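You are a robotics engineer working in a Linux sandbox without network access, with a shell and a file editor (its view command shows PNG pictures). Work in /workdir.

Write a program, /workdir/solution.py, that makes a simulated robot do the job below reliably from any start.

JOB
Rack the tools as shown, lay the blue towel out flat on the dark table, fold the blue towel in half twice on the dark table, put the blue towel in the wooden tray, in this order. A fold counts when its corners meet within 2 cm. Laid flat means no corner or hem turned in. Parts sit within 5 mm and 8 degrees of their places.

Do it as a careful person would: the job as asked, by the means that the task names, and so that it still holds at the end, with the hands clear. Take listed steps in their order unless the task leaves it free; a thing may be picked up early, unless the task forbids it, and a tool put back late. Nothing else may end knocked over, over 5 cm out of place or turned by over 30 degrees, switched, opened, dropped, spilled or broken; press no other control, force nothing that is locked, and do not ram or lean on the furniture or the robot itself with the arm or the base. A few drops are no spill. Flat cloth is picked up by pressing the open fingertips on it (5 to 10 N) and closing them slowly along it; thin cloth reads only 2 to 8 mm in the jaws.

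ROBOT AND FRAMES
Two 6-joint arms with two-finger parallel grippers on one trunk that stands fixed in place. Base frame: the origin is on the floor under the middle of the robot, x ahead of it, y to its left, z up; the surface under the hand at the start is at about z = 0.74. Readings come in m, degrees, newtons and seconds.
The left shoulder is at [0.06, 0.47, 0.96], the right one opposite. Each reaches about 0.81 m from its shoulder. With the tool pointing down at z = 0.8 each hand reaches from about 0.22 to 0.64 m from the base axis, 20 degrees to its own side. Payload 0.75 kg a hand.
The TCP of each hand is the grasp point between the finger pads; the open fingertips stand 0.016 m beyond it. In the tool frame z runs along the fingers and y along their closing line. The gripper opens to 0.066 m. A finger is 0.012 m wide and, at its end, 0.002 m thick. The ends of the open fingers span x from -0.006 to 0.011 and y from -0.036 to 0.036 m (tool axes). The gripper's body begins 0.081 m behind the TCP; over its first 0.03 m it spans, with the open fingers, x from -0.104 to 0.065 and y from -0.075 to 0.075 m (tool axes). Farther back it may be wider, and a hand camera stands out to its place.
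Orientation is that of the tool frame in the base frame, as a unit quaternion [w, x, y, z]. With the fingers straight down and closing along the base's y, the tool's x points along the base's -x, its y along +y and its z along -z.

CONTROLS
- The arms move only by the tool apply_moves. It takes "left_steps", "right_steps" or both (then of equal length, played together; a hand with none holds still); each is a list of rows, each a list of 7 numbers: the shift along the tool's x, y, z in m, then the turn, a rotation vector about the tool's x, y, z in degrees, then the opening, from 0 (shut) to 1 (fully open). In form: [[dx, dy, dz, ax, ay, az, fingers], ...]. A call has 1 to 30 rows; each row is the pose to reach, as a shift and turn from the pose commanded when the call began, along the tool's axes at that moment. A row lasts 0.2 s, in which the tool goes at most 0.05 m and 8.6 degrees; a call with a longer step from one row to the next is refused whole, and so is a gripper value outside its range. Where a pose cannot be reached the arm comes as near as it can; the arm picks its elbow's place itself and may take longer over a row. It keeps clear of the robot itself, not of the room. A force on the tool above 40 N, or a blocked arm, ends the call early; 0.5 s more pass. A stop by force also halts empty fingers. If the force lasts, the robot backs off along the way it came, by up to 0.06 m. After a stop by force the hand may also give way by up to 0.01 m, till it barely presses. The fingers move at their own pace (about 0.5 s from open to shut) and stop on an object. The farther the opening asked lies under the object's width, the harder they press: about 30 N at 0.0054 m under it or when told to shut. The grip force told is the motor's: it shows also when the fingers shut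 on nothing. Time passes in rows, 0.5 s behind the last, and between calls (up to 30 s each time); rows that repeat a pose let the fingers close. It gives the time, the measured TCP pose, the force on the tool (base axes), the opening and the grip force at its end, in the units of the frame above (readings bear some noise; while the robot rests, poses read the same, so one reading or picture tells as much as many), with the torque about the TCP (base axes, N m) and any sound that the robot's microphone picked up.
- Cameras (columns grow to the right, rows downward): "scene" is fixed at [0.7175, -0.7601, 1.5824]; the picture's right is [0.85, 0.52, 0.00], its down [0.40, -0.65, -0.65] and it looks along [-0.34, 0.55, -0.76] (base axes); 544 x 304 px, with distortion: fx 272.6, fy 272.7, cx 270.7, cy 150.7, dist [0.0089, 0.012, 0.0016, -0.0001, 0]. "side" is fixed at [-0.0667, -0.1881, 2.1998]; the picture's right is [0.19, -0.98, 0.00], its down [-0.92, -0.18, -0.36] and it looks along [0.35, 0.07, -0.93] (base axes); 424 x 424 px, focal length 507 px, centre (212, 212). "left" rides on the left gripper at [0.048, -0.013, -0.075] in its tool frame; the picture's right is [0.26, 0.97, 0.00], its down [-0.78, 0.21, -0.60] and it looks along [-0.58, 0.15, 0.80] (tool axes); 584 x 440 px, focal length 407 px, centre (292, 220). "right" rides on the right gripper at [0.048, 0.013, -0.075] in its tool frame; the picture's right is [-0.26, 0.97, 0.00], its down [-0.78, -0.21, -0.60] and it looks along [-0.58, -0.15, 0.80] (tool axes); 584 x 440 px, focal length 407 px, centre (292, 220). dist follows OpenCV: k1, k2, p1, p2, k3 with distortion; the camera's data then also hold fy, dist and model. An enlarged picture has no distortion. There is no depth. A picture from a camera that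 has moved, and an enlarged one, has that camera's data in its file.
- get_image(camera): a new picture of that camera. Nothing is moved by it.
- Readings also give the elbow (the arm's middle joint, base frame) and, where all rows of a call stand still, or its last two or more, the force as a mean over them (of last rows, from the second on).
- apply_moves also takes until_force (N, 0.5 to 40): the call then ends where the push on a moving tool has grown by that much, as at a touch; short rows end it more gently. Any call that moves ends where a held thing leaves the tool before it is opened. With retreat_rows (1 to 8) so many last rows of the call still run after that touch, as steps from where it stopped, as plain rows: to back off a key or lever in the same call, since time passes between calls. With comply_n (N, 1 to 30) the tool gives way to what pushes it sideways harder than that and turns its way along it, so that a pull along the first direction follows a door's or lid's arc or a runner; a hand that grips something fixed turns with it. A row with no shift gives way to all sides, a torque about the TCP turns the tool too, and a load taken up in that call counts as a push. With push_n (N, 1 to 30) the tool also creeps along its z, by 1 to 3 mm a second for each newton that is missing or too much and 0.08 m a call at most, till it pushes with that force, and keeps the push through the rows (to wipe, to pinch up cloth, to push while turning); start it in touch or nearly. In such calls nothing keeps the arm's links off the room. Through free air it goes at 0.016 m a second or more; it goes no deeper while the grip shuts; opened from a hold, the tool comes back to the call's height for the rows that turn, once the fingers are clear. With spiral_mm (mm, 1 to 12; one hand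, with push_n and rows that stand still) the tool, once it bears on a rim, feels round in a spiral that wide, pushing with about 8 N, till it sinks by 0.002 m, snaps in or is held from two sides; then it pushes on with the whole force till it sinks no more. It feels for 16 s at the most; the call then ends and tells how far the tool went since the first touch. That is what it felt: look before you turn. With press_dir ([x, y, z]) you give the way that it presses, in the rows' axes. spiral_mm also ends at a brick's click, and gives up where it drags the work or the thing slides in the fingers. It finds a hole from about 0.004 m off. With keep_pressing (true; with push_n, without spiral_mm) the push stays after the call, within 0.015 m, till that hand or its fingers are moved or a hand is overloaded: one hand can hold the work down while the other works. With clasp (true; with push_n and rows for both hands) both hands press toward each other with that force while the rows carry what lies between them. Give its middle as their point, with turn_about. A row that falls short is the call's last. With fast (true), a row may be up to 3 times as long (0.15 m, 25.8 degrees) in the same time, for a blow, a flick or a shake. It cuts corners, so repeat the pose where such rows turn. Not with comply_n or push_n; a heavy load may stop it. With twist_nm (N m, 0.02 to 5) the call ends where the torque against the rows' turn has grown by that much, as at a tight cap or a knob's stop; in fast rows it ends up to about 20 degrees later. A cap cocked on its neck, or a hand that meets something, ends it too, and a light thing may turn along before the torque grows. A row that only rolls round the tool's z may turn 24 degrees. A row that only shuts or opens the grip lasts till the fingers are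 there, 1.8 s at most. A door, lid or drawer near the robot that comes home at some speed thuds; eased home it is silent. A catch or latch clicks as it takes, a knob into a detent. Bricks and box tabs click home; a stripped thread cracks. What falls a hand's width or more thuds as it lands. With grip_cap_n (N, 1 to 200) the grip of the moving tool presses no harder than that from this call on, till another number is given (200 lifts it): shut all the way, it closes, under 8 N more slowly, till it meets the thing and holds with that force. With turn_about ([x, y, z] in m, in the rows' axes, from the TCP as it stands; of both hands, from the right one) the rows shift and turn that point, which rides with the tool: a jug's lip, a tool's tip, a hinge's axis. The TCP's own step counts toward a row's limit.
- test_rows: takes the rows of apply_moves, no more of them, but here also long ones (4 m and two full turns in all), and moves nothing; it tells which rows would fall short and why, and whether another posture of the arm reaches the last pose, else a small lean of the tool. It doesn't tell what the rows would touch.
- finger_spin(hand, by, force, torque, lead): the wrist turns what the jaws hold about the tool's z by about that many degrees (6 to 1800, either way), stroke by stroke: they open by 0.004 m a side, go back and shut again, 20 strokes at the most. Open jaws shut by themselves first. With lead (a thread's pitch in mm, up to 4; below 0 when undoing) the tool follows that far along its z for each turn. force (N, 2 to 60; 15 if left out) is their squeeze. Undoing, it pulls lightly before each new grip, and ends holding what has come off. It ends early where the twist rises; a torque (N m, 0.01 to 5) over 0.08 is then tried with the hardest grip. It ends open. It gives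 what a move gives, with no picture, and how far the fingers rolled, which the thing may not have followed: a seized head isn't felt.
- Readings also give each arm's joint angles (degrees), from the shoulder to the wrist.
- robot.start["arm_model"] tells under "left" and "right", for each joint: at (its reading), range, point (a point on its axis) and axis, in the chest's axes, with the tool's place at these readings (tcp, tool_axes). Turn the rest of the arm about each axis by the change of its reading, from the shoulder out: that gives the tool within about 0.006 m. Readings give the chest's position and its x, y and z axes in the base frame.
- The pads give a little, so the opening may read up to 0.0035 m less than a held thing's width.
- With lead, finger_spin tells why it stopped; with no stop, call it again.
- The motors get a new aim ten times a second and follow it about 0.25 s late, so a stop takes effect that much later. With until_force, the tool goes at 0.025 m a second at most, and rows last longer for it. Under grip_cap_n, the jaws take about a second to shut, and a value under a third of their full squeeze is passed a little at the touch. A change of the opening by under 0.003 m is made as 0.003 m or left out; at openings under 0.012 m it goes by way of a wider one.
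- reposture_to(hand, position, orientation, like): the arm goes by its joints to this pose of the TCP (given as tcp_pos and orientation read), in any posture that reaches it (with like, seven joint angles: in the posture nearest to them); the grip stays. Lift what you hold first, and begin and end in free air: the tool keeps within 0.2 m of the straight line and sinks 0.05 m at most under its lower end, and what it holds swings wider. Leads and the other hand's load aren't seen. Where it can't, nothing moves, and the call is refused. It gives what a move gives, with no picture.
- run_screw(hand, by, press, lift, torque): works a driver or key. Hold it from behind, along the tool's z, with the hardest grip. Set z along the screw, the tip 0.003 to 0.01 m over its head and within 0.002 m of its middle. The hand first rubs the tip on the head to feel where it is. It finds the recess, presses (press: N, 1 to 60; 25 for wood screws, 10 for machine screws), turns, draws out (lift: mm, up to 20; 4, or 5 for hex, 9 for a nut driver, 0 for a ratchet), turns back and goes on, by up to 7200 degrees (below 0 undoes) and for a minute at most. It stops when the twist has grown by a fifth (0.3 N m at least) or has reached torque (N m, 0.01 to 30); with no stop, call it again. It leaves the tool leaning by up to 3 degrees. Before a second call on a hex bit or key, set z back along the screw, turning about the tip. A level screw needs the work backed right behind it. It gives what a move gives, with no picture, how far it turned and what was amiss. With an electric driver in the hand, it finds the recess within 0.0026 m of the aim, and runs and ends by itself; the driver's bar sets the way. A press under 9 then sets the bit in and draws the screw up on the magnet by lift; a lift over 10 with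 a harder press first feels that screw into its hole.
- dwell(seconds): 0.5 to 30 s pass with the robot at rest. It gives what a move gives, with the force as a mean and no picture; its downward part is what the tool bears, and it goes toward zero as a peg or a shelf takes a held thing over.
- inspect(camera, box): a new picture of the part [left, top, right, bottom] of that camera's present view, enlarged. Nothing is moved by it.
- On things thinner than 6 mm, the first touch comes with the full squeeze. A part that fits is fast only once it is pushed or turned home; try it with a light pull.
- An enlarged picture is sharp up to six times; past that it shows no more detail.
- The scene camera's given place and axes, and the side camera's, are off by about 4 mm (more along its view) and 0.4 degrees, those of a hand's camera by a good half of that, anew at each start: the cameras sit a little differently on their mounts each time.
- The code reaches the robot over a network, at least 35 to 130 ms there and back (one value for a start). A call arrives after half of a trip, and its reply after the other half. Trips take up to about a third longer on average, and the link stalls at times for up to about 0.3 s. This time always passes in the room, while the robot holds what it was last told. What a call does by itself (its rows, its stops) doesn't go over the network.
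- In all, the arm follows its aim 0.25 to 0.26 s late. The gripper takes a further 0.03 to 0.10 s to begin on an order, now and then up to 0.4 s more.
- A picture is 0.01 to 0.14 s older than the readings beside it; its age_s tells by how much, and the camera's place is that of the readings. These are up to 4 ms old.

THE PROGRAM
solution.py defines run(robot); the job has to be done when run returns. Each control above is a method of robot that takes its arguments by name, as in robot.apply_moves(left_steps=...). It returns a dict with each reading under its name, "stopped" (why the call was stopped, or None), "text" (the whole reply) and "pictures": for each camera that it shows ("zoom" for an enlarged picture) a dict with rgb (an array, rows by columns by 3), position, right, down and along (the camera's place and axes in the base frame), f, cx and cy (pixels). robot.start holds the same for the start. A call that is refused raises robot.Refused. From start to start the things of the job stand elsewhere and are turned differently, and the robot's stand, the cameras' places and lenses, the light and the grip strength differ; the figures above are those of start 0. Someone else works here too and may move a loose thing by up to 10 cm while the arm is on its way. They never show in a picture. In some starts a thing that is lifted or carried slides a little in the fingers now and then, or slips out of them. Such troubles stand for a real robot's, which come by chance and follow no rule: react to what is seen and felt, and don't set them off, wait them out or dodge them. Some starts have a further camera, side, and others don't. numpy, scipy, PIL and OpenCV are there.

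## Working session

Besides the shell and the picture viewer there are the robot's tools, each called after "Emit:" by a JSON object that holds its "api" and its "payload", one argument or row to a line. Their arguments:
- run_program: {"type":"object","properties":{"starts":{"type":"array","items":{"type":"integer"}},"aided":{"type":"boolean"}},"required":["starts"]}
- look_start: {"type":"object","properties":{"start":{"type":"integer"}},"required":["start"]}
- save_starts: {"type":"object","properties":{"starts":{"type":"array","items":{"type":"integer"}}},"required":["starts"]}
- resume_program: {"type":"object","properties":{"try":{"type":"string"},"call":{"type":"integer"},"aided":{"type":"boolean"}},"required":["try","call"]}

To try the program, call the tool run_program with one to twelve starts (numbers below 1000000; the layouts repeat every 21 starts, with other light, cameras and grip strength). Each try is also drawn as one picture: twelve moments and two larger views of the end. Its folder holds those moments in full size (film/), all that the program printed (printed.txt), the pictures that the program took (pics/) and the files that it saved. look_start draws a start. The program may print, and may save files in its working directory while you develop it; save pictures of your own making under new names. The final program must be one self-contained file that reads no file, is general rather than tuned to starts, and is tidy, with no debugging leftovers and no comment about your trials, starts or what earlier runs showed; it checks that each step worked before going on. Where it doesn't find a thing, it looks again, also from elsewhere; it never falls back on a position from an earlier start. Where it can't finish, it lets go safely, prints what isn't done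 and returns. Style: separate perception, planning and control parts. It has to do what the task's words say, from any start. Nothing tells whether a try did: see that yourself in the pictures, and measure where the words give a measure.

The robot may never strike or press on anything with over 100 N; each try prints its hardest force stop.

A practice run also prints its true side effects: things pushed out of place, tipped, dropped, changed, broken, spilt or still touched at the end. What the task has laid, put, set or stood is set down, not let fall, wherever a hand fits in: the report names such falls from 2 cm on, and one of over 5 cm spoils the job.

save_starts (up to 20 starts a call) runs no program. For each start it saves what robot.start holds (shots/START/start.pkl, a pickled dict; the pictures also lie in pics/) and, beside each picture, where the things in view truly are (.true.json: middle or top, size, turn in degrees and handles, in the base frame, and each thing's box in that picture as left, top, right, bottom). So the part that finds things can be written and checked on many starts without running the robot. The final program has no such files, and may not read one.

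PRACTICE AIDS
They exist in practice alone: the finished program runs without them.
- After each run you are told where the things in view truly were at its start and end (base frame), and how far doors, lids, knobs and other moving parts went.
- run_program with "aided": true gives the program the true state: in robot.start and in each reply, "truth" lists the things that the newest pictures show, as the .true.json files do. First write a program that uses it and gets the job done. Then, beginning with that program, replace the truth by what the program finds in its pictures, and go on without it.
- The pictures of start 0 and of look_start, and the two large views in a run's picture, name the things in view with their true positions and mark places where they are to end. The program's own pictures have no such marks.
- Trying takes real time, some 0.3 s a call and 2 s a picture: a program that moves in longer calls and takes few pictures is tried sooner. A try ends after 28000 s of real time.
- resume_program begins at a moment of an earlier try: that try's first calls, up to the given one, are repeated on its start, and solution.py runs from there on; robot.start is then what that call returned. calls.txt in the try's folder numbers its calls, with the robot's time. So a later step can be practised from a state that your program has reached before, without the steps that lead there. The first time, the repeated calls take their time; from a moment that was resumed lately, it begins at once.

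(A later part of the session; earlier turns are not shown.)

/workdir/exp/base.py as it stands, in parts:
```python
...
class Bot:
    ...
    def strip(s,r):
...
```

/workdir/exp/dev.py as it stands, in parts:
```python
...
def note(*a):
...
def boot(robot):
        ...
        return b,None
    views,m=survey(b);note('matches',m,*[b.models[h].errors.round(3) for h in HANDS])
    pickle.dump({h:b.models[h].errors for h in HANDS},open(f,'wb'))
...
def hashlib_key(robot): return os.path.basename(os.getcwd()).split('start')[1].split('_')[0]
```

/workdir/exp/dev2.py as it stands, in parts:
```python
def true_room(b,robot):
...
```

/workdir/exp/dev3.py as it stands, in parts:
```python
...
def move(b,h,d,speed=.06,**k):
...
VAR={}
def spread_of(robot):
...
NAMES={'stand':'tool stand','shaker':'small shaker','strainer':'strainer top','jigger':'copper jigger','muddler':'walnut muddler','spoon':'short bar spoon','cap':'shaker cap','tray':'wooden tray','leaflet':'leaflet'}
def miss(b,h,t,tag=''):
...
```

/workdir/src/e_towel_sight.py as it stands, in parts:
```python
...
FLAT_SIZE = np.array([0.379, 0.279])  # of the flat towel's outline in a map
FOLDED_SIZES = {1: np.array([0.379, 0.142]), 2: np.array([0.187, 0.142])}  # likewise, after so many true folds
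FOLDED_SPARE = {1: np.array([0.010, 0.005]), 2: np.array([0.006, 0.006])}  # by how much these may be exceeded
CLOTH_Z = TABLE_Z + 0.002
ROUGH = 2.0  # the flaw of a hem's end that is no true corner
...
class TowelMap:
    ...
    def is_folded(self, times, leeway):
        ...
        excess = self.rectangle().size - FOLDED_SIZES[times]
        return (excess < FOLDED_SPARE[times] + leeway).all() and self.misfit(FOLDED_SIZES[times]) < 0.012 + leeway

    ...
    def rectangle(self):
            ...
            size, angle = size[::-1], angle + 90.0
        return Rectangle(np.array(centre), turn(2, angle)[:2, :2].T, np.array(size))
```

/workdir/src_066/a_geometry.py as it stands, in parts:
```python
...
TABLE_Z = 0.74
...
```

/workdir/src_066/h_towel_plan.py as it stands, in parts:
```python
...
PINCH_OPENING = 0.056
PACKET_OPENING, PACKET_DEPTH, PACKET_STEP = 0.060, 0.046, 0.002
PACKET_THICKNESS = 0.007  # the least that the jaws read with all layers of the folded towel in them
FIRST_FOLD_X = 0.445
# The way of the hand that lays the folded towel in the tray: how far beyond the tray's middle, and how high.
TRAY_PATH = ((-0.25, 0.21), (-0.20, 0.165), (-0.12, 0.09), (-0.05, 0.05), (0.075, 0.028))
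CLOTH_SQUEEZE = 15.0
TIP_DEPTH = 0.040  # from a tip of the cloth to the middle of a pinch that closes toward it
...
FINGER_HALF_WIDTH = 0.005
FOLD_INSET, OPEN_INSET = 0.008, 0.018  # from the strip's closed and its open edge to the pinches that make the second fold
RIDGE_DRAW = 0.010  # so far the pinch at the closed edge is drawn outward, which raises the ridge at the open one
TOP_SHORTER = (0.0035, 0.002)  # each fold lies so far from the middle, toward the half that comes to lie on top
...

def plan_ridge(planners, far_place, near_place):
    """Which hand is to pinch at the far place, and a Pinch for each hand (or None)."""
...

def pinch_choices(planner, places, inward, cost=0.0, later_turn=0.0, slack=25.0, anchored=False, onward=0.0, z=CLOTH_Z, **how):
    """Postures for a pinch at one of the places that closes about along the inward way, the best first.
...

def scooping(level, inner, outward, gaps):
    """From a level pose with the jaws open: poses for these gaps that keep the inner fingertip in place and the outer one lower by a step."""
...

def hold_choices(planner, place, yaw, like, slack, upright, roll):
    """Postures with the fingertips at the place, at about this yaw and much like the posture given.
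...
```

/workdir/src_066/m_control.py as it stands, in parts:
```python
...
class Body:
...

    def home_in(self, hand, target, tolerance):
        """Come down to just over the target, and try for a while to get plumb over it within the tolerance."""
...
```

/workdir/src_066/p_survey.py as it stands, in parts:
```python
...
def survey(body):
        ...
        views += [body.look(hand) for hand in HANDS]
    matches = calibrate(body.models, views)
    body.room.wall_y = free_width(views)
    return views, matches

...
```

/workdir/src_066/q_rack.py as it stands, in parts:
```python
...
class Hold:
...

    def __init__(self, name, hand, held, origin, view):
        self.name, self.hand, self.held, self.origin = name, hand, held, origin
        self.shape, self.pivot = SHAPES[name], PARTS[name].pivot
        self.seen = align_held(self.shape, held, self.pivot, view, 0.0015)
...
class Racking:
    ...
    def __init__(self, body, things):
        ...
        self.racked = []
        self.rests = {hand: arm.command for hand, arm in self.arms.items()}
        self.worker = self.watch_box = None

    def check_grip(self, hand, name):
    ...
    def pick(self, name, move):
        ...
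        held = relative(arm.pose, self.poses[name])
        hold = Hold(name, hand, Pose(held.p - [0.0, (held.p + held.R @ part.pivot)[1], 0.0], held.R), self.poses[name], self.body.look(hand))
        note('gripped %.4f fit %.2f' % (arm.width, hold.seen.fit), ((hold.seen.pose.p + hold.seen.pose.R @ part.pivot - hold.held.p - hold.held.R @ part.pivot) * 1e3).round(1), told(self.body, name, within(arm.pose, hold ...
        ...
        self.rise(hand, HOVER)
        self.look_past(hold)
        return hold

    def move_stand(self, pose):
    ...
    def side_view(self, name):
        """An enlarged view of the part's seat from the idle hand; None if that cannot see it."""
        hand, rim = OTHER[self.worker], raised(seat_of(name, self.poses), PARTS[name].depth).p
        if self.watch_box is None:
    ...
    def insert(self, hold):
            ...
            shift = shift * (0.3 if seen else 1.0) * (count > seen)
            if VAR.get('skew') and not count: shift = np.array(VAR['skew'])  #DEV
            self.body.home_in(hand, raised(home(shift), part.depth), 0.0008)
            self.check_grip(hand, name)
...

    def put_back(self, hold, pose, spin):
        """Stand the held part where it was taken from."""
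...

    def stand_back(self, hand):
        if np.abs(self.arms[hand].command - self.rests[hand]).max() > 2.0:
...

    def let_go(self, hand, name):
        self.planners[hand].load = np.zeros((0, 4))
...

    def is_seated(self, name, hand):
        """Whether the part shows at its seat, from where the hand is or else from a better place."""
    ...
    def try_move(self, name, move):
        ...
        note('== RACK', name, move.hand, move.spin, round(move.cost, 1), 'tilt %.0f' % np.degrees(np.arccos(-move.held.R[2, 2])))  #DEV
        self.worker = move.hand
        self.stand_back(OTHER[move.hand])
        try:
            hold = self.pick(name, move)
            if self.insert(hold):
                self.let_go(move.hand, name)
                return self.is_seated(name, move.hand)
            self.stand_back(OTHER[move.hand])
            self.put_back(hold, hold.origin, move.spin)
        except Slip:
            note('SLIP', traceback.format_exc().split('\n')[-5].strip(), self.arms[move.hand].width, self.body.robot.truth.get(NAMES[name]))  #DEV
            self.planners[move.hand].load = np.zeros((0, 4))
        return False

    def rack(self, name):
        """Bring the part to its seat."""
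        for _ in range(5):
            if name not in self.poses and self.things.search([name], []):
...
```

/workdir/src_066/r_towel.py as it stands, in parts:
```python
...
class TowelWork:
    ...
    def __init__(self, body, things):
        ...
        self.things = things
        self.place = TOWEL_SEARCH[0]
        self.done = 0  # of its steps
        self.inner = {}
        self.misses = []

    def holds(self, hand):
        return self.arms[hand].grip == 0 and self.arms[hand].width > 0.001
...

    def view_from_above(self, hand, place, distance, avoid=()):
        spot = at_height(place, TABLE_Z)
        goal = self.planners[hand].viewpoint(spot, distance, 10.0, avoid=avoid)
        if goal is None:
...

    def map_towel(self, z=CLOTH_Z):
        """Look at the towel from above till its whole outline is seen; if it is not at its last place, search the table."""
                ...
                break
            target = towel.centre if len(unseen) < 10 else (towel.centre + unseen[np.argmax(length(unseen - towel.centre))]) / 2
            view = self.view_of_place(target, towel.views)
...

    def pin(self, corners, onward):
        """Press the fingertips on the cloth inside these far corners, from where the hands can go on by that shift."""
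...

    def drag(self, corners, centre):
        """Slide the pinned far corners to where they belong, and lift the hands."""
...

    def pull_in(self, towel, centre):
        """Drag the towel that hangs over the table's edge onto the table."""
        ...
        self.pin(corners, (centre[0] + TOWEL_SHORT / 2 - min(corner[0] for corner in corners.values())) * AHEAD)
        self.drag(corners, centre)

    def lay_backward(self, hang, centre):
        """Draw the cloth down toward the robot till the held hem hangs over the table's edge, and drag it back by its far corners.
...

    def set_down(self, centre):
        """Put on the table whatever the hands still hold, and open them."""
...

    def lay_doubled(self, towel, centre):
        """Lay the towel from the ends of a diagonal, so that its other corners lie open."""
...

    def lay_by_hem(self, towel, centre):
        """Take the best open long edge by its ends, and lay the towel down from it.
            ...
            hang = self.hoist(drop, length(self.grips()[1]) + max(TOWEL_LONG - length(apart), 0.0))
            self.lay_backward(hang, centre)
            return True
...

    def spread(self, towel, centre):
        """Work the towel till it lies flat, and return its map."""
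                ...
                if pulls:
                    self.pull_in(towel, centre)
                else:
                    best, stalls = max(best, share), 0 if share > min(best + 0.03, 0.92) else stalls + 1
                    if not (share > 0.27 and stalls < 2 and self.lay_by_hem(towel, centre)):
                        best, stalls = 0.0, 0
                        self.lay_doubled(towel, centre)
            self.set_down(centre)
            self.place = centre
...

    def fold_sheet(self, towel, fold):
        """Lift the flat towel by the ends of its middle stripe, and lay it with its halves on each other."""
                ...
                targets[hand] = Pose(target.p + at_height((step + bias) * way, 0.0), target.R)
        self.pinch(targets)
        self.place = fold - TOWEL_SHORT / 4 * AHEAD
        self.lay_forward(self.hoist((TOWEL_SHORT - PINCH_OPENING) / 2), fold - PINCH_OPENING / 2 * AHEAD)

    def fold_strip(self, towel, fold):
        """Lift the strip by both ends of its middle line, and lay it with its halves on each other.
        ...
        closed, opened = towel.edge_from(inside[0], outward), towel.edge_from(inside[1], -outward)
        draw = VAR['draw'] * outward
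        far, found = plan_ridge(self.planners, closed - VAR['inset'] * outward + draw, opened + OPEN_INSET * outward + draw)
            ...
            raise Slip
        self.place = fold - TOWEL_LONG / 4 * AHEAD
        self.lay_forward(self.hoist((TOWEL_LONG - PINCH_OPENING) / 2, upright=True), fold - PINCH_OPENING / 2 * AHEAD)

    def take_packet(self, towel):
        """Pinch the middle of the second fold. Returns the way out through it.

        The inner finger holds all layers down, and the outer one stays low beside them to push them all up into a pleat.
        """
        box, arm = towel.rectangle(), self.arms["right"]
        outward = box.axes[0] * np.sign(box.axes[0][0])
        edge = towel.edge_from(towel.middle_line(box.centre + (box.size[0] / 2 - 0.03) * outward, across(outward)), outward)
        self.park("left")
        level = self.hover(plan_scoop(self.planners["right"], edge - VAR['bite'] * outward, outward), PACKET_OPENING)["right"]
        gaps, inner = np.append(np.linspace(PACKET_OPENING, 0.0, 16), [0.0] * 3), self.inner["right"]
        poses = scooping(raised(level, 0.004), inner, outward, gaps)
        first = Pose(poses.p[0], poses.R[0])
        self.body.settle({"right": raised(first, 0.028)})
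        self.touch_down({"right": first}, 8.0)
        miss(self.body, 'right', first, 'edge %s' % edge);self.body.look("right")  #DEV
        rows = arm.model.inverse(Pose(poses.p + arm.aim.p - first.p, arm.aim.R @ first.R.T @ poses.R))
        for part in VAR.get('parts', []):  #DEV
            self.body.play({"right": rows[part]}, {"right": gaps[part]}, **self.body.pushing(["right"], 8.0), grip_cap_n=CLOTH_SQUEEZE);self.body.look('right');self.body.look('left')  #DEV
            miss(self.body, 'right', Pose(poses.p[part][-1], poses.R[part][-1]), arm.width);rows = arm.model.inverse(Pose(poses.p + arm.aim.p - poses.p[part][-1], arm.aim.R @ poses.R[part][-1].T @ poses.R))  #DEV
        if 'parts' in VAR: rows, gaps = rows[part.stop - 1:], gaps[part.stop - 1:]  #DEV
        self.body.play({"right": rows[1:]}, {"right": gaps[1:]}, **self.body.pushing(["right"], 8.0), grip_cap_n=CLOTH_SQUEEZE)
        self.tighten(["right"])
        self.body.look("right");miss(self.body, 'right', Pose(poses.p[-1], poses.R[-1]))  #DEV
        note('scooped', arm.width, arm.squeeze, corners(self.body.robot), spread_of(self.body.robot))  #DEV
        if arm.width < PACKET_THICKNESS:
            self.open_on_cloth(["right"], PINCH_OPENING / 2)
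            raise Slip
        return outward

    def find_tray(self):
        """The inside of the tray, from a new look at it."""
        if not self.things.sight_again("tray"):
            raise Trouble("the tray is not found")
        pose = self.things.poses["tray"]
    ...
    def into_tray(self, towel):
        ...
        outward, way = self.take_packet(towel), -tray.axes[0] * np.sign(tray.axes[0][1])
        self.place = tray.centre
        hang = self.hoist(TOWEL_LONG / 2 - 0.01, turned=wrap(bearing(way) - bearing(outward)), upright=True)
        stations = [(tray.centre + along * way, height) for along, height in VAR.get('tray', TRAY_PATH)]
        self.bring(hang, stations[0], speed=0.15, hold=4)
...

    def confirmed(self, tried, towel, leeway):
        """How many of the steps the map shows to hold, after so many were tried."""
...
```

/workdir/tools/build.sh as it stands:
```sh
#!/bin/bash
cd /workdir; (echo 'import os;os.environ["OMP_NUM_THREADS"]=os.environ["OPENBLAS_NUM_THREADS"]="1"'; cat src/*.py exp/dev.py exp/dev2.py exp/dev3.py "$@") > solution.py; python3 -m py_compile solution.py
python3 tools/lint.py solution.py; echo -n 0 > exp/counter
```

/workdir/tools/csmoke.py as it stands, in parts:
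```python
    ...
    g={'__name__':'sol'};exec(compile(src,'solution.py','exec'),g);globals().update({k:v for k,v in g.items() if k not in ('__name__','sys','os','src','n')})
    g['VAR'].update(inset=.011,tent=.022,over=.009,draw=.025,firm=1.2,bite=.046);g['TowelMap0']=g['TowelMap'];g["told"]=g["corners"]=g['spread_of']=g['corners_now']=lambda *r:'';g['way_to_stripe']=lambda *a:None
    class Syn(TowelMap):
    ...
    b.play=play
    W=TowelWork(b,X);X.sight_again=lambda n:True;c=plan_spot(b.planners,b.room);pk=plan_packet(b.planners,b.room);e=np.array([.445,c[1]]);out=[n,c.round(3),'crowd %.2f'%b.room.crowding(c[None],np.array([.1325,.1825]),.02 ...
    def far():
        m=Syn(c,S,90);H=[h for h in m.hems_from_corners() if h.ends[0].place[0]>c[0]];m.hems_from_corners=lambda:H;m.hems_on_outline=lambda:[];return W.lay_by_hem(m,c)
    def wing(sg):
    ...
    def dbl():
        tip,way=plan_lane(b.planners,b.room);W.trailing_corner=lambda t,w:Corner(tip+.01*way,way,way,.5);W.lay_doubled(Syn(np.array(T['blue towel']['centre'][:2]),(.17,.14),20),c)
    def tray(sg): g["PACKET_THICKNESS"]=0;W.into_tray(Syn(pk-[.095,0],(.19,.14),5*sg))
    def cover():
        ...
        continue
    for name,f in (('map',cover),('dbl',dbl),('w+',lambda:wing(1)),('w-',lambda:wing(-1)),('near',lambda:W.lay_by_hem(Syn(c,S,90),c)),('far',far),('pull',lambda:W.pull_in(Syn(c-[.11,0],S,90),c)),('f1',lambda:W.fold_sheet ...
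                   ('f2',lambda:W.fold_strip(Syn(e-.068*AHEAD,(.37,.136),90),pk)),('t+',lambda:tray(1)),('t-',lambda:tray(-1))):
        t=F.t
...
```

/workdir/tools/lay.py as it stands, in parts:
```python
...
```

```bash
cd /workdir; tools/e.sh <<'EOF'
P='src/h_towel_plan.py'
between(P,'PACKET_OPENING, PACKET_DEPTH','FIRST_FOLD_X','''PACKET_LEAN = 11.0  # of the hand that turns up the second fold, toward its outer finger
# Its way in that, and in wiping the fold down again: how far the TCP is outside the edge, the outer fingertip's height, and the opening.
TURN_UP = ((-0.026, 0.0, 0.066), (-0.031, -0.001, 0.048), (-0.041, 0.018, 0.040), (-0.056, 0.030, 0.036), (-0.060, 0.005, 0.036), (-0.049, 0.008, 0.014))
WIPE_DOWN = ((-0.022, 0.005, 0.060), (0.015, 0.005, 0.060))
PACKET_READING = (0.0034, 0.0095)  # of jaws that hold all layers of the folded towel by their faces
RIDGE_READING = 0.003  # the least with both layers of the strip's ridge in them
''')
sub(P,'(0.075, 0.028))','(0.058, 0.028))')
sub(P,'CLOTH_SQUEEZE = 15.0','CLOTH_SQUEEZE, PACKET_SQUEEZE = 15.0, 22.0')
sub(P,'FOLD_INSET, OPEN_INSET = 0.008, 0.018','FOLD_INSET, OPEN_INSET = 0.012, 0.018')
sub(P,'RIDGE_DRAW = 0.010  # so far the pinch at the closed edge is drawn outward, which raises the ridge at the open one','''RIDGE_DRAWS = (0.040, 0.032, 0.024)  # so far the pinch at the closed edge is drawn outward, which raises the ridge at the open one
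RIDGE_LIFT, RIDGE_GRIPS = 0.018, (0.013, 0.008, 0.004)  # heights of that pinch meanwhile, and of the tries to take the ridge''')
between(P,'def plan_ridge(','def pinch_choices','''def plan_ridge(planners, closed, opened):
    """For pinches at these places of the strip: the hand for the closed side, its draw, and a Pinch for each hand after the draw."""
    along = unit(closed - opened)
    for draw in along * np.array(RIDGE_DRAWS)[:, None]:
        plans = [(far, draw, choose_together(planners, {far: ridge_choices(planners[far], closed + draw, along, 0.0),
                                                        OTHER[far]: ridge_choices(planners[OTHER[far]], opened + draw, along, 24.0)}, 0.024)) for far in HANDS]
        if any(plan[2] for plan in plans):
            return min((plan for plan in plans if plan[2]), key=lambda plan: sum(pinch.cost for pinch in plan[2].values()))
    raise Trouble("the strip's middle is out of reach")


''')
between(P,'def scooping(','def hold_choices','''def packet_pose(axes, edge, outward, floor, outside, height, opening):
    """The tool's pose at one station of its way round the folded towel's edge; the fingers' lean is taken into account."""
    return tool_at(at_height(edge + outside * outward, floor + height + opening / 2 * np.sin(np.radians(PACKET_LEAN))), axes)


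def plan_packet_grip(planner, edge, outward):
    """A leaning Pinch across this edge from which the hand can go all the way round it; None if there is none."""
    lean = turn(2, bearing(outward)) @ turn(1, PACKET_LEAN) @ turn(2, -bearing(outward))
    for pinch in pinch_choices(planner, edge + TURN_UP[0][0] * outward, -outward, slack=0.0, other=False):
        axes = lean @ planner.model.forward(pinch.posture).R
        postures, ease = zip(*(planner.usable(packet_pose(axes, edge, outward, CLOTH_Z, *station)) for station in TURN_UP))
        if min(ease) > 3.0:
            return {planner.arm.hand: pinch._replace(posture=postures[0])}
    return None


''')
R='src/r_towel.py'
between(R,'''        draw = VAR['draw'] * outward''','''        self.place = fold - TOWEL_LONG / 4''','''        far, draw, found = plan_ridge(self.planners, closed - FOLD_INSET * outward, opened + OPEN_INSET * outward)
        targets, near = self.hover(found), OTHER[far]
        note('edge', far, closed, opened, draw, [round(np.degrees(np.arccos(-t.R[2, 2]))) for t in targets.values()], [round(yaw_of(t.R)) for t in targets.values()])  #DEV
        targets = {hand: shifted(target, TOP_SHORTER[1] * SIDE[far] * across(outward), 0.002) for hand, target in targets.items()}
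        self.body.settle({hand: raised(target, 0.028) for hand, target in targets.items()})
        self.touch_down({near: targets[near]}, 6.0)
        surface = Pose(at_height(targets[near].p, self.arms[near].pose.p[2]), targets[near].R)
        note('surface', (surface.p - targets[near].p)[2])  #DEV
        self.body.lift([near], 0.02)
        self.body.settle({near: shifted(targets[near], -draw - 0.012 * outward, 0.028)})
        self.pinch({far: shifted(targets[far], -draw)}, firmness=1.2)
        self.body.steer({far: raised(targets[far], RIDGE_LIFT)}, 0.04)
        self.take_ridge(near, surface)
''')
between(R,'    def take_packet(','    def find_tray','''    def take_packet(self, towel):
        """Take the middle of the second fold with all its layers. Returns the way out through it.

        The outer finger turns the fold up and goes down behind it, so that the jaws close on both faces of the packet.
        """
        box, arm = towel.rectangle(), self.arms["right"]
        outward = box.axes[0] * np.sign(box.axes[0][0])
        edge = towel.edge_from(towel.middle_line(box.centre + (box.size[0] / 2 - 0.03) * outward, across(outward)), outward)
        edge = edge + next(self.packet_shifts) * across(outward)
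        self.park("left")
        start = self.hover(plan_packet_grip(self.planners["right"], edge, outward), MAX_OPENING)["right"]
        step = way_to_edge(self.body.look("right"), edge, outward, STAGE_HEIGHTS[3]) or 0.0
        note('packet edge', edge, step, round(np.degrees(np.arccos(-start.R[2, 2]))))  #DEV
        edge, start = edge + step * outward, shifted(start, step * outward)
        self.body.settle({"right": raised(start, 0.028)})
        self.touch_down({"right": start}, 4.0)
        floor = CLOTH_Z + arm.pose.p[2] - start.p[2]
        miss(self.body, 'right', start)  #DEV

        def sweep(stations):
            for station in stations:
                self.body.sweep("right", packet_pose(start.R, edge, outward, floor, *station), station[2])
                self.body.look("right")  #DEV

        sweep(TURN_UP[1:])
        self.body.set_grips({"right": 0.0}, 3, grip_cap_n=PACKET_SQUEEZE)
        self.tighten(["right"])
        self.body.look("right");note('scooped', arm.width, arm.squeeze, corners(self.body.robot), spread_of(self.body.robot))  #DEV
        if not PACKET_READING[0] < arm.width < PACKET_READING[1]:
            sweep(WIPE_DOWN)
            raise Slip
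        return outward

''')
sub(R,'''    def fold_strip(self''','''    def take_ridge(self, hand, surface):
        """Close the fingers on the ridge that stands over this pose, lower at each try, till they have both its layers."""
        self.body.steer({hand: raised(surface, 0.02)})
        for height in RIDGE_GRIPS:
            self.body.steer({hand: raised(surface, height)})
            miss(self.body, hand, raised(surface, height));self.body.look(hand)  #DEV
            self.body.set_grips({hand: 0.0}, 6, grip_cap_n=CLOTH_SQUEEZE)
            self.tighten([hand])
            self.body.look(hand);note('ridge', *['%s %.1f/%.0f' % (h, a.width * 1e3, a.squeeze) for h, a in self.arms.items()], corners(self.body.robot), spread_of(self.body.robot))  #DEV
            if self.arms[hand].width > RIDGE_READING and len(self.holding()) == 2:
                return
            self.body.set_grips({hand: PINCH_OPENING}, 3)
        raise Slip

    def fold_strip(self''')
sub(R,"VAR.get('tray', TRAY_PATH)","TRAY_PATH")
sub(R,"        self.misses = []\n","        self.misses = []\n        self.packet_shifts = cycle((-0.005, 0.003, -0.013, 0.011, -0.001, -0.009, 0.007))\n")
sub('src/m_control.py','''    def home_in(self''','''    def sweep(self, hand, target, opening):
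        """Lead the tool straight to a target nearby while its fingers go evenly to this opening."""
        arm, t = self.arms[hand], np.append(eased(4), 1.0)
        return self.play({hand: resampled(arm.leading(target), t)}, {hand: arm.grip + t * (opening - arm.grip)})

    def home_in(self''')
EOF
cat tools/e.sh; sed -n 1,75p src/a_geometry.py; cat tools/lint.py | head -40
```

```text
#!/bin/bash
cd /workdir; PYTHONPATH=/workdir/tools:$PYTHONPATH python3 -c "from edit import *
import sys;exec(sys.stdin.read())"
"""Rack the bar tools as the leaflet shows, then spread, fold and put away the blue towel.

Parts: geometry and kinematics, perception, planning, control, and the job itself.
Lengths are in metres, angles in degrees unless a name says otherwise, places in the base frame.
"""
from collections import namedtuple
from contextlib import suppress
from itertools import permutations, product

import cv2
import numpy as np
from scipy import ndimage
from scipy.spatial.transform import Rotation

# ======================================================================================
# Geometry and kinematics
# ======================================================================================

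HANDS = ("left", "right")
OTHER = {"left": "right", "right": "left"}
SIDE = {"left": 1.0, "right": -1.0}
TABLE_Z = 0.74
TABLE_FRONT = 0.26
UP = np.array([0.0, 0.0, 1.0])
FINGERS_DOWN = np.diag([-1.0, 1.0, -1.0])
MAX_OPENING = 0.066
TIP_LENGTH = 0.016
CAMERA_PLACE = {"left": np.array([0.0477, -0.0125, -0.075]), "right": np.array([0.0477, 0.0125, -0.075])}

FINGERTIP = np.array([0.003, 0.0, TIP_LENGTH])
PATH_POINTS = 33

# Balls (x, y, z, radius) in the tool frame; a finger's y counts outward from its pad.
FINGER_BALLS = np.array([[-0.002, 0.001, 0.013, 0.003], [0.008, 0.001, 0.013, 0.003], [-0.004, 0.003, 0.0, 0.005],
                         [0.009, 0.003, 0.0, 0.005], [-0.008, 0.006, -0.018, 0.007], [0.013, 0.006, -0.018, 0.007],
                         [-0.012, 0.010, -0.040, 0.010], [0.020, 0.010, -0.040, 0.010], [-0.010, 0.012, -0.064, 0.014],
                         [0.012, 0.012, -0.064, 0.014]])
GRIPPER_BALLS = np.array([[x, y, -0.096, 0.018] for x in (-0.012, 0.012) for y in np.linspace(-0.06, 0.06, 6)]
                         + [[0.054, y, -0.085, 0.014] for y in (-0.012, 0.012)]
                         + [[0.036, 0.0, -0.090, 0.014], [-0.080, 0.0, -0.113, 0.031], [-0.048, 0.0, -0.122, 0.022],
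                            [0.0, 0.0, -0.125, 0.036], [0.0, 0.0, -0.160, 0.044], [0.0, 0.0, -0.200, 0.046]])

Pose = namedtuple("Pose", "p R")


class Trouble(Exception):
    """A step did not work, and no way is left to put it right."""
    def __init__(self, *a): super().__init__(*a); note('TROUBLE', *a, [x.name for x in traceback.extract_stack()][-6:-1])  #DEV


class Slip(Exception):
    """The fingers did not get the thing, or have lost it; another try may help."""


def unit(v):
    v = np.asarray(v, float)
    return v / np.maximum(np.linalg.norm(v, axis=-1, keepdims=True), 1e-12)


def length(v):
    return np.linalg.norm(v, axis=-1)


def wrap(angle):
    return (angle + 180.0) % 360.0 - 180.0


def bearing(v):
    return np.degrees(np.arctan2(v[..., 1], v[..., 0]))


def direction(angle):
    return np.stack([np.cos(np.radians(angle)), np.sin(np.radians(angle))], -1)


import symtable,sys,builtins
src=open(sys.argv[1]).read();top=symtable.symtable(src,'x','exec')
known={s.get_name() for s in top.get_symbols() if s.is_assigned() or s.is_imported() or s.is_namespace()}|set(dir(builtins))|{'__class__'}
def walk(t):
    for s in t.get_symbols():
        if s.is_referenced() and s.is_global() and s.get_name() not in known: print('UNDEFINED',s.get_name(),'in',t.get_name())
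    for c in t.get_children(): walk(c)
walk(top)
```

```bash
cd /workdir; grep -H "SLIP" runs/0[34]*/o.txt | cut -c1-330 | sed -E "s/'name': //; s/'size': \[[^]]*\],//; s/'box.*//" | head -30; grep -l "== RACK" runs/*/o.txt | wc -l; grep -H FAIL runs/04[01]*/o.txt | cut -c1-200
```

```text
runs/037_start9/o.txt:[61 88s] SLIP ~~~~~~~~~~^^^^^^^^^^^^^^^^^^^^^^^^^^^^^^^^^^^ 0.0531 {'strainer top', 'centre': [0.457, 0.226, 0.764],  'yaw': -102.0, 'tilt': 0, 'foot_top_z': [0.74, 0.788]}
runs/038_start11/o.txt:[36 61s] SLIP ~~~~~~~~~~~~~~~^^^^^^^^^^^^ 0.0 {'small shaker', 'centre': [0.471, 0.301, 0.789],  'yaw': -178.0, 'tilt': 0, 'foot_top_z': [0.74, 0.838]}
runs/038_start12/o.txt:[29 57s] SLIP ~~~~~~~~~~^^^^^^^^^^^^^^^^^^^^^^^^^^^^^^^^^^^ 0.0661 {'small shaker', 'centre': [0.365, 0.081, 0.789],  'yaw': 45.0, 'tilt': 0, 'foot_top_z': [0.74, 0.838]}
runs/038_start15/o.txt:[29 54s] SLIP ~~~~~~~~~~^^^^^^^^^^^^^^^^^^^^^^^^^^^^^^^^^^^ 0.066 {'small shaker', 'centre': [0.512, 0.575, 0.789],  'yaw': -45.0, 'tilt': 0, 'foot_top_z': [0.74, 0.838]}
runs/038_start15/o.txt:[78 103s] SLIP ~~~~~~~~~~~~~~~^^^^^^^^^^^^^^^^^^^^^^ 0.0 {'strainer top', 'centre': [0.43, 0.339, 0.764],  'yaw': -79.0, 'tilt': 0, 'foot_top_z': [0.74, 0.788]}
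runs/038_start3/o.txt:[29 57s] SLIP ~~~~~~~~~~^^^^^^^^^^^^^^^^^^^^^^^^^^^^^^^^^^^ 0.066 {'small shaker', 'centre': [0.478, 0.414, 0.789],  'yaw': -89.0, 'tilt': 0, 'foot_top_z': [0.74, 0.838]}
runs/038_start4/o.txt:[33 66s] SLIP ~~~~~~~~~~^^^^^^^^^^^^^^^^^^^^^^^^^^^^^^^^^^^ 0.0659 {'small shaker', 'centre': [0.494, 0.546, 0.789],  'yaw': -80.0, 'tilt': 0, 'foot_top_z': [0.74, 0.838]}
runs/039_start12/o.txt:[29 56s] SLIP ~~~~~~~~~~^^^^^^^^^^^^^^^^^^^^^^^^^^^^^^^^^^^ 0.0661 {'small shaker', 'centre': [0.449, 0.03, 0.789],  'yaw': 41.0, 'tilt': 0, 'foot_top_z': [0.74, 0.838]}
runs/039_start7/o.txt:[114 138s] SLIP ~~~~~~~~~~^^^^^^^^^^^^^^^^^^^^^^^^^^^^^^^^^^^ 0.0486 {'strainer top', 'centre': [0.398, 0.119, 0.774],  'yaw': 42.0, 'tilt': 85, 'foot_top_z': [0.734, 0.814]}
runs/040_start11/o.txt:[80 103s] SLIP ~~~~~~~~~~~~~~~^^^^^^^^^^^^^^^^^^^^^^ 0.0 {'strainer top', 'centre': [0.552, 0.089, 0.764],  'yaw': -108.0, 'tilt': 0, 'foot_top_z': [0.74, 0.788]}
runs/040_start11/o.txt:[99 124s] SLIP ~~~~~~~~~~~~~~~^^^^^^^^^^^^^^^^^^^^^^ 0.0 {'strainer top', 'centre': [0.562, 0.1, 0.764],  'yaw': -113.0, 'tilt': 0, 'foot_top_z': [0.74, 0.788]}
runs/040_start12/o.txt:[29 54s] SLIP ~~~~~~~~~~^^^^^^^^^^^^^^^^^^^^^^^^^^^^^^^^^^^ 0.0661 {'small shaker', 'centre': [0.529, 0.059, 0.789],  'yaw': 49.0, 'tilt': 0, 'foot_top_z': [0.74, 0.838]}
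runs/040_start13/o.txt:[29 53s] SLIP ~~~~~~~~~~^^^^^^^^^^^^^^^^^^^^^^^^^^^^^^^^^^^ 0.066 {'small shaker', 'centre': [0.398, 0.393, 0.789],  'yaw': -39.0, 'tilt': 0, 'foot_top_z': [0.74, 0.838]}
runs/040_start13/o.txt:[253 292s] SLIP ~~~~~~~~~~^^^^^^^^^^^^^^^^^^^^^^^^^^^^^^^^^^^ 0.0427 {'walnut muddler', 'centre': [0.423, 0.222, 0.816],  'yaw': 30.0, 'tilt': 0, 'foot_top_z': [0.74, 0.892]}
runs/041_start49/o.txt:[81 108s] SLIP ~~~~~~~~~~~~~~~^^^^^^^^^^^^^^^^^^^^^^ 0.0 {'strainer top', 'centre': [0.315, 0.251, 0.767],  'yaw': -82.0, 'tilt': 138, 'foot_top_z': [0.719, 0.815]}
runs/041_start77/o.txt:[29 57s] SLIP ~~~~~~~~~~^^^^^^^^^^^^^^^^^^^^^^^^^^^^^^^^^^^ 0.066 {'small shaker', 'centre': [0.336, 0.6, 0.789],  'yaw': 127.0, 'tilt': 0, 'foot_top_z': [0.74, 0.838]}
51
runs/040_start18/o.txt:[368 409s] FAIL muddler Trouble('the muddler is not found') ['  File "solution.py", line 2024, in rack']
runs/040_start4/o.txt:[403 408s] FAIL spoon Trouble('the spoon cannot be brought to its place') ['  File "solution.py", line 2007, in rack']
runs/040_start6/o.txt:[182 228s] FAIL cap Trouble('the cap is not found') ['  File "solution.py", line 2024, in rack']
runs/041_start4/o.txt:[209 221s] FAIL spoon Trouble('the spoon cannot be brought to its place') ['  File "solution.py", line 2028, in rack']
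runs/041_start49/o.txt:[110 171s] FAIL strainer Trouble('the strainer is not found') ['  File "solution.py", line 2045, in rack']
runs/041_start61/o.txt:[245 280s] FAIL spoon Trouble('the spoon cannot be brought to its place') ['  File "solution.py", line 2028, in rack']
```

```bash
cd /workdir; cat > src/z_job.py <<'EOF'
# ======================================================================================
# The job
# ======================================================================================

class Job:
    """The steps in their order; each begins only when the one before it is seen to hold."""

    def __init__(self, robot):
        self.body = Body(robot)
        robot.body = self.body; cv2.setNumThreads(1)  #DEV
        self.things = Things(self.body)
        self.racking, self.towel = Racking(self.body, self.things), TowelWork(self.body, self.things)

    def look_round(self):
        views = survey(self.body)
        pickle.dump({h: self.body.models[h].errors for h in HANDS}, open('/workdir/cal/%s.pkl' % hashlib_key(None), 'wb'))  #DEV
        self.racking.note_rests()
        self.towel.note_place(views)
        if "stand" in self.things.search(list(SHAPES), views):
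            raise Trouble("the tool stand is not found")

    def work(self):
        self.look_round()
        for name in PARTS:
            self.racking.rack(name)
        note('RACKED', *[seated(self.body, n) for n in PARTS])  #DEV
        self.towel.fold_and_store()

    def clear_hands(self):
        """Put down whatever is still held, and take the hands away."""
        with suppress(Slip, Trouble):
            self.racking.free_hand()
        with suppress(Slip, Trouble):
            self.towel.set_down()
        with suppress(Trouble):
            self.towel.park(*HANDS)

    def undone(self):
        return ["rack the " + name for name in PARTS if name not in self.racking.racked] + list(TOWEL_STEPS[self.towel.done:])


def run(robot):
    job = Job(robot)
    try:
        job.work()
    except Trouble as trouble:
        print("Stopped:", trouble)
    finally:
        job.clear_hands()
        print("Not done: " + "; ".join(job.undone()) if job.undone() else "The job is done.")
EOF
tools/e.sh <<'EOF'
sub('src/a_geometry.py','import permutations, product','import cycle, permutations, product')
sub('src/h_towel_plan.py','how far the TCP is outside the edge, the outer fingertip\'s height, and the opening.','how far outside the edge the fingers\' middle is, the outer tip\'s height, and the opening.')
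sub('src/p_survey.py','''    matches = calibrate(body.models, views)
    body.room.wall_y = free_width(views)
    return views, matches''','''    calibrate(body.models, views)
    body.room.wall_y = free_width(views)
    return views''')
sub('exp/dev.py',"views,m=survey(b);note('matches',m,*[","views=survey(b);note('matches',*[")
Q='src/q_rack.py'
sub(Q,'''        self.rests = {hand: arm.command for hand, arm in self.arms.items()}
        self.worker = self.watch_box = None
''','''        self.rests = {}
        self.hold = self.watch_box = None

    def note_rests(self):
        """Each hand is to wait where it is now while the other one works."""
        self.rests = {hand: arm.command for hand, arm in self.arms.items()}
''')
sub(Q,'''    def __init__(self, name, hand, held, origin, view):
        self.name, self.hand, self.held, self.origin = name, hand, held, origin
''','''    def __init__(self, name, move, held, origin, view):
        self.name, self.hand, self.spin, self.held, self.origin = name, move.hand, move.spin, held, origin
''')
sub(Q,"        hold = Hold(name, hand, Pose(","        hold = self.hold = Hold(name, move, Pose(")
sub(Q,"OTHER[self.worker]","OTHER[self.hold.hand]")
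sub(Q,'''        self.look_past(hold)
        return hold
''','''        self.look_past(hold)
''')
sub(Q,"            if VAR.get('skew') and not count: shift = np.array(VAR['skew'])  #DEV\n","")
between(Q,'    def put_back(','    def stand_back','''    def put_back(self, hold):
        """Stand the held part where it was taken from."""
        tool = tool_for(hold.name, hold.origin, hold.held, hold.spin)
        self.stand_back(OTHER[hold.hand])
        self.hover(hold.hand, raised(tool, HOVER), 0.0)
        self.body.steer({hold.hand: raised(tool, 0.008)})
        self.body.sink(hold.hand, tool, 3.0, 0.02)
        self.body.set_grips({hold.hand: PARTS[hold.name].width + 0.003}, 4)
        self.let_go(hold)
        self.things.put(hold.name, hold.origin)

    def free_hand(self):
        """If a part is still in the fingers, put it back."""
        if self.hold is not None and self.arms[self.hold.hand].width > 0.3 * PARTS[self.hold.name].width:
            self.put_back(self.hold)
        elif self.hold is not None:
            self.planners[self.hold.hand].load, self.hold = np.zeros((0, 4)), None

''')
between(Q,'    def let_go(','    def is_seated','''    def let_go(self, hold):
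        self.planners[hold.hand].load, self.hold = np.zeros((0, 4)), None
        self.body.set_grips({hold.hand: opening_for(hold.name, 0.005)})
        self.rise(hold.hand, HOVER + 0.01)

''')
between(Q,'''        self.worker = move.hand''','    def rack(','''        try:
            self.stand_back(OTHER[move.hand])
            self.pick(name, move)
            if self.insert(self.hold):
                self.let_go(self.hold)
                return self.is_seated(name, move.hand)
        except (Slip, Trouble):
            note('SLIP', traceback.format_exc().split('\\n')[-5].strip(), self.arms[move.hand].width, self.body.robot.truth.get(NAMES[name]))  #DEV
            if self.hold is None and self.arms[move.hand].grip == 0:
                self.body.set_grips({move.hand: MAX_OPENING})
                self.rise(move.hand, HOVER)
        self.free_hand()
        return False

''')
R='src/r_towel.py'
between(R,'    def confirmed(','ZZZZ','') if False else None
s=open(R).read();s=s[:s.index('    def confirmed(')]+'''    def confirmed(self, towel, leeway):
        """How many of the steps the map shows to hold, of those that were made."""
        if self.made == 4 and towel.is_folded(2, leeway + 0.002) and towel.lies_in(self.find_tray()):
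            return 4
        if self.made >= 3 and towel.is_folded(2, leeway) and abs(towel.rectangle().axes[0] @ AHEAD) > 0.8:
            return 3
        return 2 if self.made >= 2 and towel.is_folded(1, leeway) else 0

    def fold_and_store(self):
        """Do the steps in their order. If a map shows that one has gone wrong, the towel is spread anew."""
        self.spot, leeway = plan_spot(self.planners, self.room), 0.0
        for _ in range(40):
            towel = self.map_towel()
            self.done = self.confirmed(towel, leeway)
            note('STAGE', self.made, self.done, towel.rectangle().size, 'misfit %.4f' % towel.misfit(FOLDED_SIZES[1 + (self.made > 2)]), spread_of(self.body.robot))  #DEV
            if self.done == len(TOWEL_STEPS):
                return
            if self.done == 0:
                leeway, self.made = leeway + 0.0007 * (self.made > 1), 0
                towel, self.done = self.spread(towel), 1
                note('FLAT')  #DEV
            self.made = self.done
            with suppress(Slip, Trouble):
                (self.fold_sheet, self.fold_strip, self.into_tray)[self.done - 1](towel)
            self.set_down()
        raise Trouble("the folds do not come out true")

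''';open(R,'w').write(s)
sub(R,'''        self.place = TOWEL_SEARCH[0]
        self.done = 0  # of its steps
''','''        self.place = TOWEL_SEARCH[0]  # where it is thought to be
        self.spot = TOWEL_SEARCH[1]  # where it is to lie flat
        self.made = self.done = 0  # how many of its steps were made, and how many were seen to hold
''')
sub(R,'''    def view_from_above(self, hand, place, distance, avoid=()):
        spot = at_height(place, TABLE_Z)
        goal = self.planners[hand].viewpoint(spot, distance, 10.0, avoid=avoid)''','''    def view_from_above(self, hand, place, distance, avoid=(), pitch=10.0):
        goal = self.planners[hand].viewpoint(at_height(place, TABLE_Z), distance, pitch, avoid=avoid)''')
between(R,'    def map_towel(','            target = towel.centre if','''    def first_views(self, place):
        """The folded towel is measured best in one plumb view."""
        if self.made < 3:
            return self.views_round(place)
        self.park("left")
        view = self.view_from_above("right", place, 0.34, pitch=0.0)
        return [view] if view else self.views_round(place)

    def map_towel(self):
        """Look at the towel from above till its whole outline is seen; if it is not at its last place, search the table."""
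        z = STAGE_HEIGHTS[self.made]
        for place in [self.place, *TOWEL_SEARCH]:
            towel = TowelMap(self.first_views(place), z)
            if towel.found:
                break
        else:
            raise Trouble("the towel is not found")
        while len(towel.views) < 5:
            unseen = towel.unseen_rim()
            if len(unseen) < 10 and (len(towel.views) >= 2 or self.made >= 3):
                break
''')
sub(R,'def fold_sheet(self, towel, fold):','def fold_sheet(self, towel):')
sub(R,'''        self.pinch(targets)
        self.place = fold - TOWEL_SHORT / 4 * AHEAD
''','''        self.pinch(targets)
        fold = np.array([FIRST_FOLD_X, self.spot[1]])
        self.made, self.place = 2, fold - TOWEL_SHORT / 4 * AHEAD
''')
sub(R,'def fold_strip(self, towel, fold):','def fold_strip(self, towel):')
sub(R,'''        self.place = fold - TOWEL_LONG / 4 * AHEAD
''','''        fold = plan_packet(self.planners, self.room)
        self.made, self.place = 3, fold - TOWEL_LONG / 4 * AHEAD
''')
sub(R,'        self.place = tray.centre\n','        self.made, self.place = 4, tray.centre\n')
s=open(R).read()
import re
a=s.index('    def pin(');b=s.index('    def fold_sheet(')
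t=s[a:b]
t=t.replace(', centre)',')').replace('(centre)','()') if False else t
for x,y in (('def drag(self, corners, centre)','def drag(self, corners)'),('self.drag(corners, centre)','self.drag(corners)'),('def pull_in(self, towel, centre)','def pull_in(self, towel)'),('self.pull_in(towel, centre)','self.pull_in(towel)'),
  ('def lay_backward(self, hang, centre)','def lay_backward(self, hang)'),('self.lay_backward(hang, centre)','self.lay_backward(hang)'),('def set_down(self, centre)','def set_down(self)'),('self.set_down(centre)','self.set_down()'),
  ('def lay_doubled(self, towel, centre)','def lay_doubled(self, towel)'),('self.lay_doubled(towel, centre)','self.lay_doubled(towel)'),('def lay_by_hem(self, towel, centre)','def lay_by_hem(self, towel)'),('self.lay_by_hem(towel, centre)','self.lay_by_hem(towel)'),('def spread(self, towel, centre)','def spread(self, towel)')):
    assert x in t,x;t=t.replace(x,y)
t=re.sub(r'(?<![.\w])centre\b','self.spot',t)
open(R,'w').write(s[:a]+t+s[b:])
E='src/e_towel_sight.py'
between(E,'FOLDED_SIZES =','CLOTH_Z =','''FOLDED_SIZES = {1: np.array([0.379, 0.143]), 2: np.array([0.191, 0.143])}  # likewise, after so many true folds
FOLDED_SPARE = {1: np.array([0.012, 0.010]), 2: np.array([0.010, 0.008])}  # by how much these may be exceeded
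''')
sub(E,'self.misfit(FOLDED_SIZES[times]) < 0.012 + leeway','self.misfit(FOLDED_SIZES[times]) < 0.018 + leeway')
EOF
grep -n "self.spot" src/r_towel.py | cut -c1-170; grep -n "def calibrate" -A75 src/b_views.py | tail -20
```

```text
17:        self.spot = TOWEL_SEARCH[1]  # where it is to lie flat
248:        aside = np.clip(self.spot[1] - (corners["left"][1] + corners["right"][1]) / 2, -0.03, 0.03)
249:        shifts = {hand: (np.clip(self.spot[0] + TOWEL_SHORT / 2 - corners[hand][0], 0.02, 0.14), aside + 0.004 * SIDE[hand]) for hand in HANDS}
257:        self.pin(corners, (self.spot[0] + TOWEL_SHORT / 2 - min(corner[0] for corner in corners.values())) * AHEAD)
265:        start, free = plan_run(self.planners, self.room, self.spot[1]), hang.drop + 0.018
267:        self.bring(hang, ((start, self.spot[1]), free + 0.03), speed=0.15, hold=4)
270:        self.bring(hang, *[((x, self.spot[1]), height) for x, height in run])
275:            view = self.view_from_above(hand, np.array([end + free - 0.03, self.spot[1] + SIDE[hand] * 0.15]), 0.30)
281:            self.pin({hand: corners[hand]}, (self.spot[0] + TOWEL_SHORT / 2 - end - free) * AHEAD)
296:                        self.carry({hand: self.yaws()[hand]}, np.zeros(2), [(self.spot + [0.03, 0.05 * SIDE[hand]], height)])
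361:        self.sway(hang, self.spot - 0.06 * AHEAD)
362:        self.lay_forward(hang, self.spot + 0.10 * AHEAD, 0.01)
403:            self.place = self.spot
420:        fold = np.array([FIRST_FOLD_X, self.spot[1]])
529:        self.spot, leeway = plan_spot(self.planners, self.room), 0.0
205-            for hand, mine, errors in zip(HANDS, of_hand, x.reshape(2, 12)):
206-                places[mine], axes[mine] = models[hand].true_camera(joints[mine], errors)
207-            d = np.einsum("nkij,nkj->nki", axes[owners], rays)
208-            depth = (TABLE_Z - places[owners, 2]) / d[..., 2]
209-            spots = places[owners, :2] + d[..., :2] * depth[..., None]
210-            misses = (spots[:, 0] - spots[:, 1]) * (views[0].K[0, 0] / depth.mean(1))[:, None]
211-            return np.concatenate([misses.ravel(), 2.0 * x / spread])
212-
213-        x = np.concatenate([models[hand].errors for hand in HANDS])
214-        for scale in scales:
215-            x = gauss_newton(residuals, x, spread * 1e-3, 3, scale, 2 * len(owners))
216-        agree = length(residuals(x)[:2 * len(owners)].reshape(-1, 2)) < 1.0
217-        for hand, mine, errors in zip(HANDS, of_hand, x.reshape(2, 12)):
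218-            models[hand].errors = errors
219-            counts[hand] = int((agree & mine[owners].all(1)).sum())
220-        for view in views:
221-            view.update()
222-    return counts
223-
224-
```

```bash
cd /workdir; df -h /workdir | tail -1; cat > tools/moves.py <<'EOF'
import sys,glob,pickle,numpy as np
for run in sorted(sum([glob.glob('/workdir/runs/%s*'%a) for a in sys.argv[1:]],[])):
    last={};out=[];n=0
    try: f=open(run+'/log.stream','rb')
    except: continue
    while 1:
        try: name,k,r=pickle.load(f)
        except: break
        for t in r.get('truth') or []:
            if t['name'] in('tool stand','wooden tray','leaflet','spoon rest') and 'centre' in t:
                c=np.array(t['centre']);p=last.get(t['name'])
                if p is not None and np.linalg.norm(c-p)>.006: out.append((n,t['name'],((c-p)*1e3).round().tolist()))
                last[t['name']]=c
        n+=1
    if out: print(run[-12:],out[:5])
EOF
time python tools/moves.py 037 038 039 040 041 049 050 051
```

```text
/dev/vda        252G   11G   71G  13% /
real	0m4.200s
user	0m1.130s
sys	0m0.987s
```

```bash
cd /workdir; tools/e.sh <<'EOF'
C='tools/csmoke.py'
s=open(C).read()
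s=s.replace("g['VAR'].update(inset=.011,tent=.022,over=.009,draw=.025,firm=1.2,bite=.046);","").replace("g['way_to_stripe']=lambda *a:None","g['way_to_stripe']=g['way_to_edge']=lambda *a:None;g['RIDGE_READING']=0")
s=s.replace("c=plan_spot(b.planners,b.room);","c=W.spot=plan_spot(b.planners,b.room);").replace("W.lay_by_hem(m,c)","W.lay_by_hem(m)").replace("(.17,.14),20),c)","(.17,.14),20))").replace('g["PACKET_THICKNESS"]=0','g["PACKET_READING"]=(0,1)')
s=s.replace("W.lay_by_hem(Syn(c,S,90),c)","W.lay_by_hem(Syn(c,S,90))").replace("S,90),c))","S,90)))").replace("W.fold_sheet(Syn(c,S,90),e)","W.fold_sheet(Syn(c,S,90))").replace("(.37,.136),90),pk)","(.37,.136),90))")
open(C,'w').write(s)
EOF
cat > exp/f14.py <<'EOF'
TMAX=520
def main(robot):
    b,_=boot(robot);T=true_room(b,robot);X=Things(b);W=TowelWork(b,X);W.place=np.array(T['blue towel']['centre'][:2])
    t=T['wooden tray'];b.room.solids.pop('wooden tray');X.put('tray',Pose(at_height(t['centre'],TABLE_Z),turn(2,t['yaw'])))
    W.made=2;W.fold_and_store();note('DONE')
EOF
tools/build.sh exp/f14.py; cd tools; time ONLY="f1 f2 t+ t-" python csmoke.py 2>&1 | cut -c1-220
```

```text
0 [ 0.415 -0.09 ] crowd 0.00 [ 0.48 -0.08] f1 28 gap 64 f2 56 gap 10 t+ 37 gap 261 t- 36 gap 265 []
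1 [ 0.415 -0.055] crowd 1.38 [ 0.48 -0.08] f1 28 gap 70 f2 58 gap 14 t+ 37 gap 261 t- 35 gap 265 []
2 [ 0.415 -0.09 ] crowd 0.00 [ 0.48 -0.08] f1 28 gap 64 f2 56 gap 10 t+ 37 gap 261 t- 36 gap 265 []
3 [0.415 0.055] crowd 0.19 [ 0.48 -0.03] f1 29 gap 68 f2 57 gap 8 t+ 38 gap 211 t- 35 gap 212 []
4 [0.415 0.06 ] crowd 0.00 [ 0.48 -0.03] f1 28 gap 65 f2 57 gap 8 t+ 37 gap 216 t- 35 gap 216 []
5 [ 0.415 -0.03 ] crowd 0.00 [ 0.48 -0.08] f1 28 gap 68 f2 58 gap 19 t+ 37 gap 261 t- 35 gap 265 []
6 [0.415 0.05 ] crowd 0.00 [ 0.48 -0.06] f1 28 gap 70 f2 57 gap 12 t+ 38 gap 255 t- 35 gap 257 []
7 [ 0.405 -0.055] crowd 0.00 [ 0.48 -0.08] f1 28 gap 70 f2 58 gap 14 t+ 37 gap 261 t- 36 gap 265 []
8 [0.415 0.015] crowd 0.00 [ 0.48 -0.08] f1 28 gap 69 f2 51 gap 10 t+ 37 gap 261 t- 35 gap 265 []
UNEASY left -3.9323026178855827 [38.9314 70.9323 37.3944 44.7882 66.7066 88.0823]
UNEASY left -3.9323026178855827 [38.9314 70.9323 37.3944 44.7882 66.7066 88.0823]
UNEASY left -3.9323026178855827 [38.9314 70.9323 37.3944 44.7882 66.7066 88.0823]
9 [ 0.415 -0.115] crowd 0.00 [ 0.48 -0.08] f1 28 gap 71 f2 57 gap 15 t+ 37 gap 261 t- 36 gap 265 []
10 [0.415 0.005] crowd 0.00 [ 0.48 -0.08] f1 28 gap 70 f2 50 gap 15 t+ 37 gap 261 t- 35 gap 265 []
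11 [ 0.415 -0.11 ] crowd 0.15 [ 0.48 -0.08] f1 28 gap 70 f2 58 gap 20 t+ 37 gap 261 t- 35 gap 265 []
12 [ 0.41 -0.02] crowd 0.00 [ 0.48 -0.08] f1 28 gap 69 f2 59 gap 6 t+ 37 gap 261 t- 36 gap 265 []
13 [ 0.405 -0.115] crowd 0.08 [ 0.48 -0.08] f1 28 gap 65 f2 57 gap 6 t+ 37 gap 261 t- 35 gap 265 []
14 [0.405 0.105] crowd 0.00 [0.48 0.  ] f1 28 gap 64 f2 57 gap 9 t+ 38 gap 187 t- 36 gap 186 []
15 [0.415 0.005] crowd 0.00 [ 0.48 -0.08] f1 28 gap 70 f2 50 gap 12 t+ 37 gap 256 t- 35 gap 260 []
16 [ 0.415 -0.095] crowd 0.00 [ 0.48 -0.08] f1 28 gap 64 f2 56 gap 10 t+ 37 gap 261 t- 36 gap 265 []
17 [ 0.415 -0.005] crowd 0.00 [ 0.48 -0.08] f1 28 gap 69 f2 50 gap 15 t+ 37 gap 261 t- 35 gap 265 []
18 [ 0.415 -0.01 ] crowd 0.00 [ 0.48 -0.08] f1 28 gap 70 f2 50 gap 15 t+ 37 gap 261 t- 35 gap 265 []
19 [ 0.415 -0.075] crowd 0.00 [ 0.48 -0.08] f1 28 gap 65 f2 58 gap 18 t+ 37 gap 261 t- 36 gap 265 []
20 [0.415 0.01 ] crowd 0.00 [ 0.48 -0.08] f1 28 gap 69 f2 50 gap 16 t+ 37 gap 261 t- 35 gap 265 []
real	0m36.381s
user	0m35.572s
sys	0m0.547s
```

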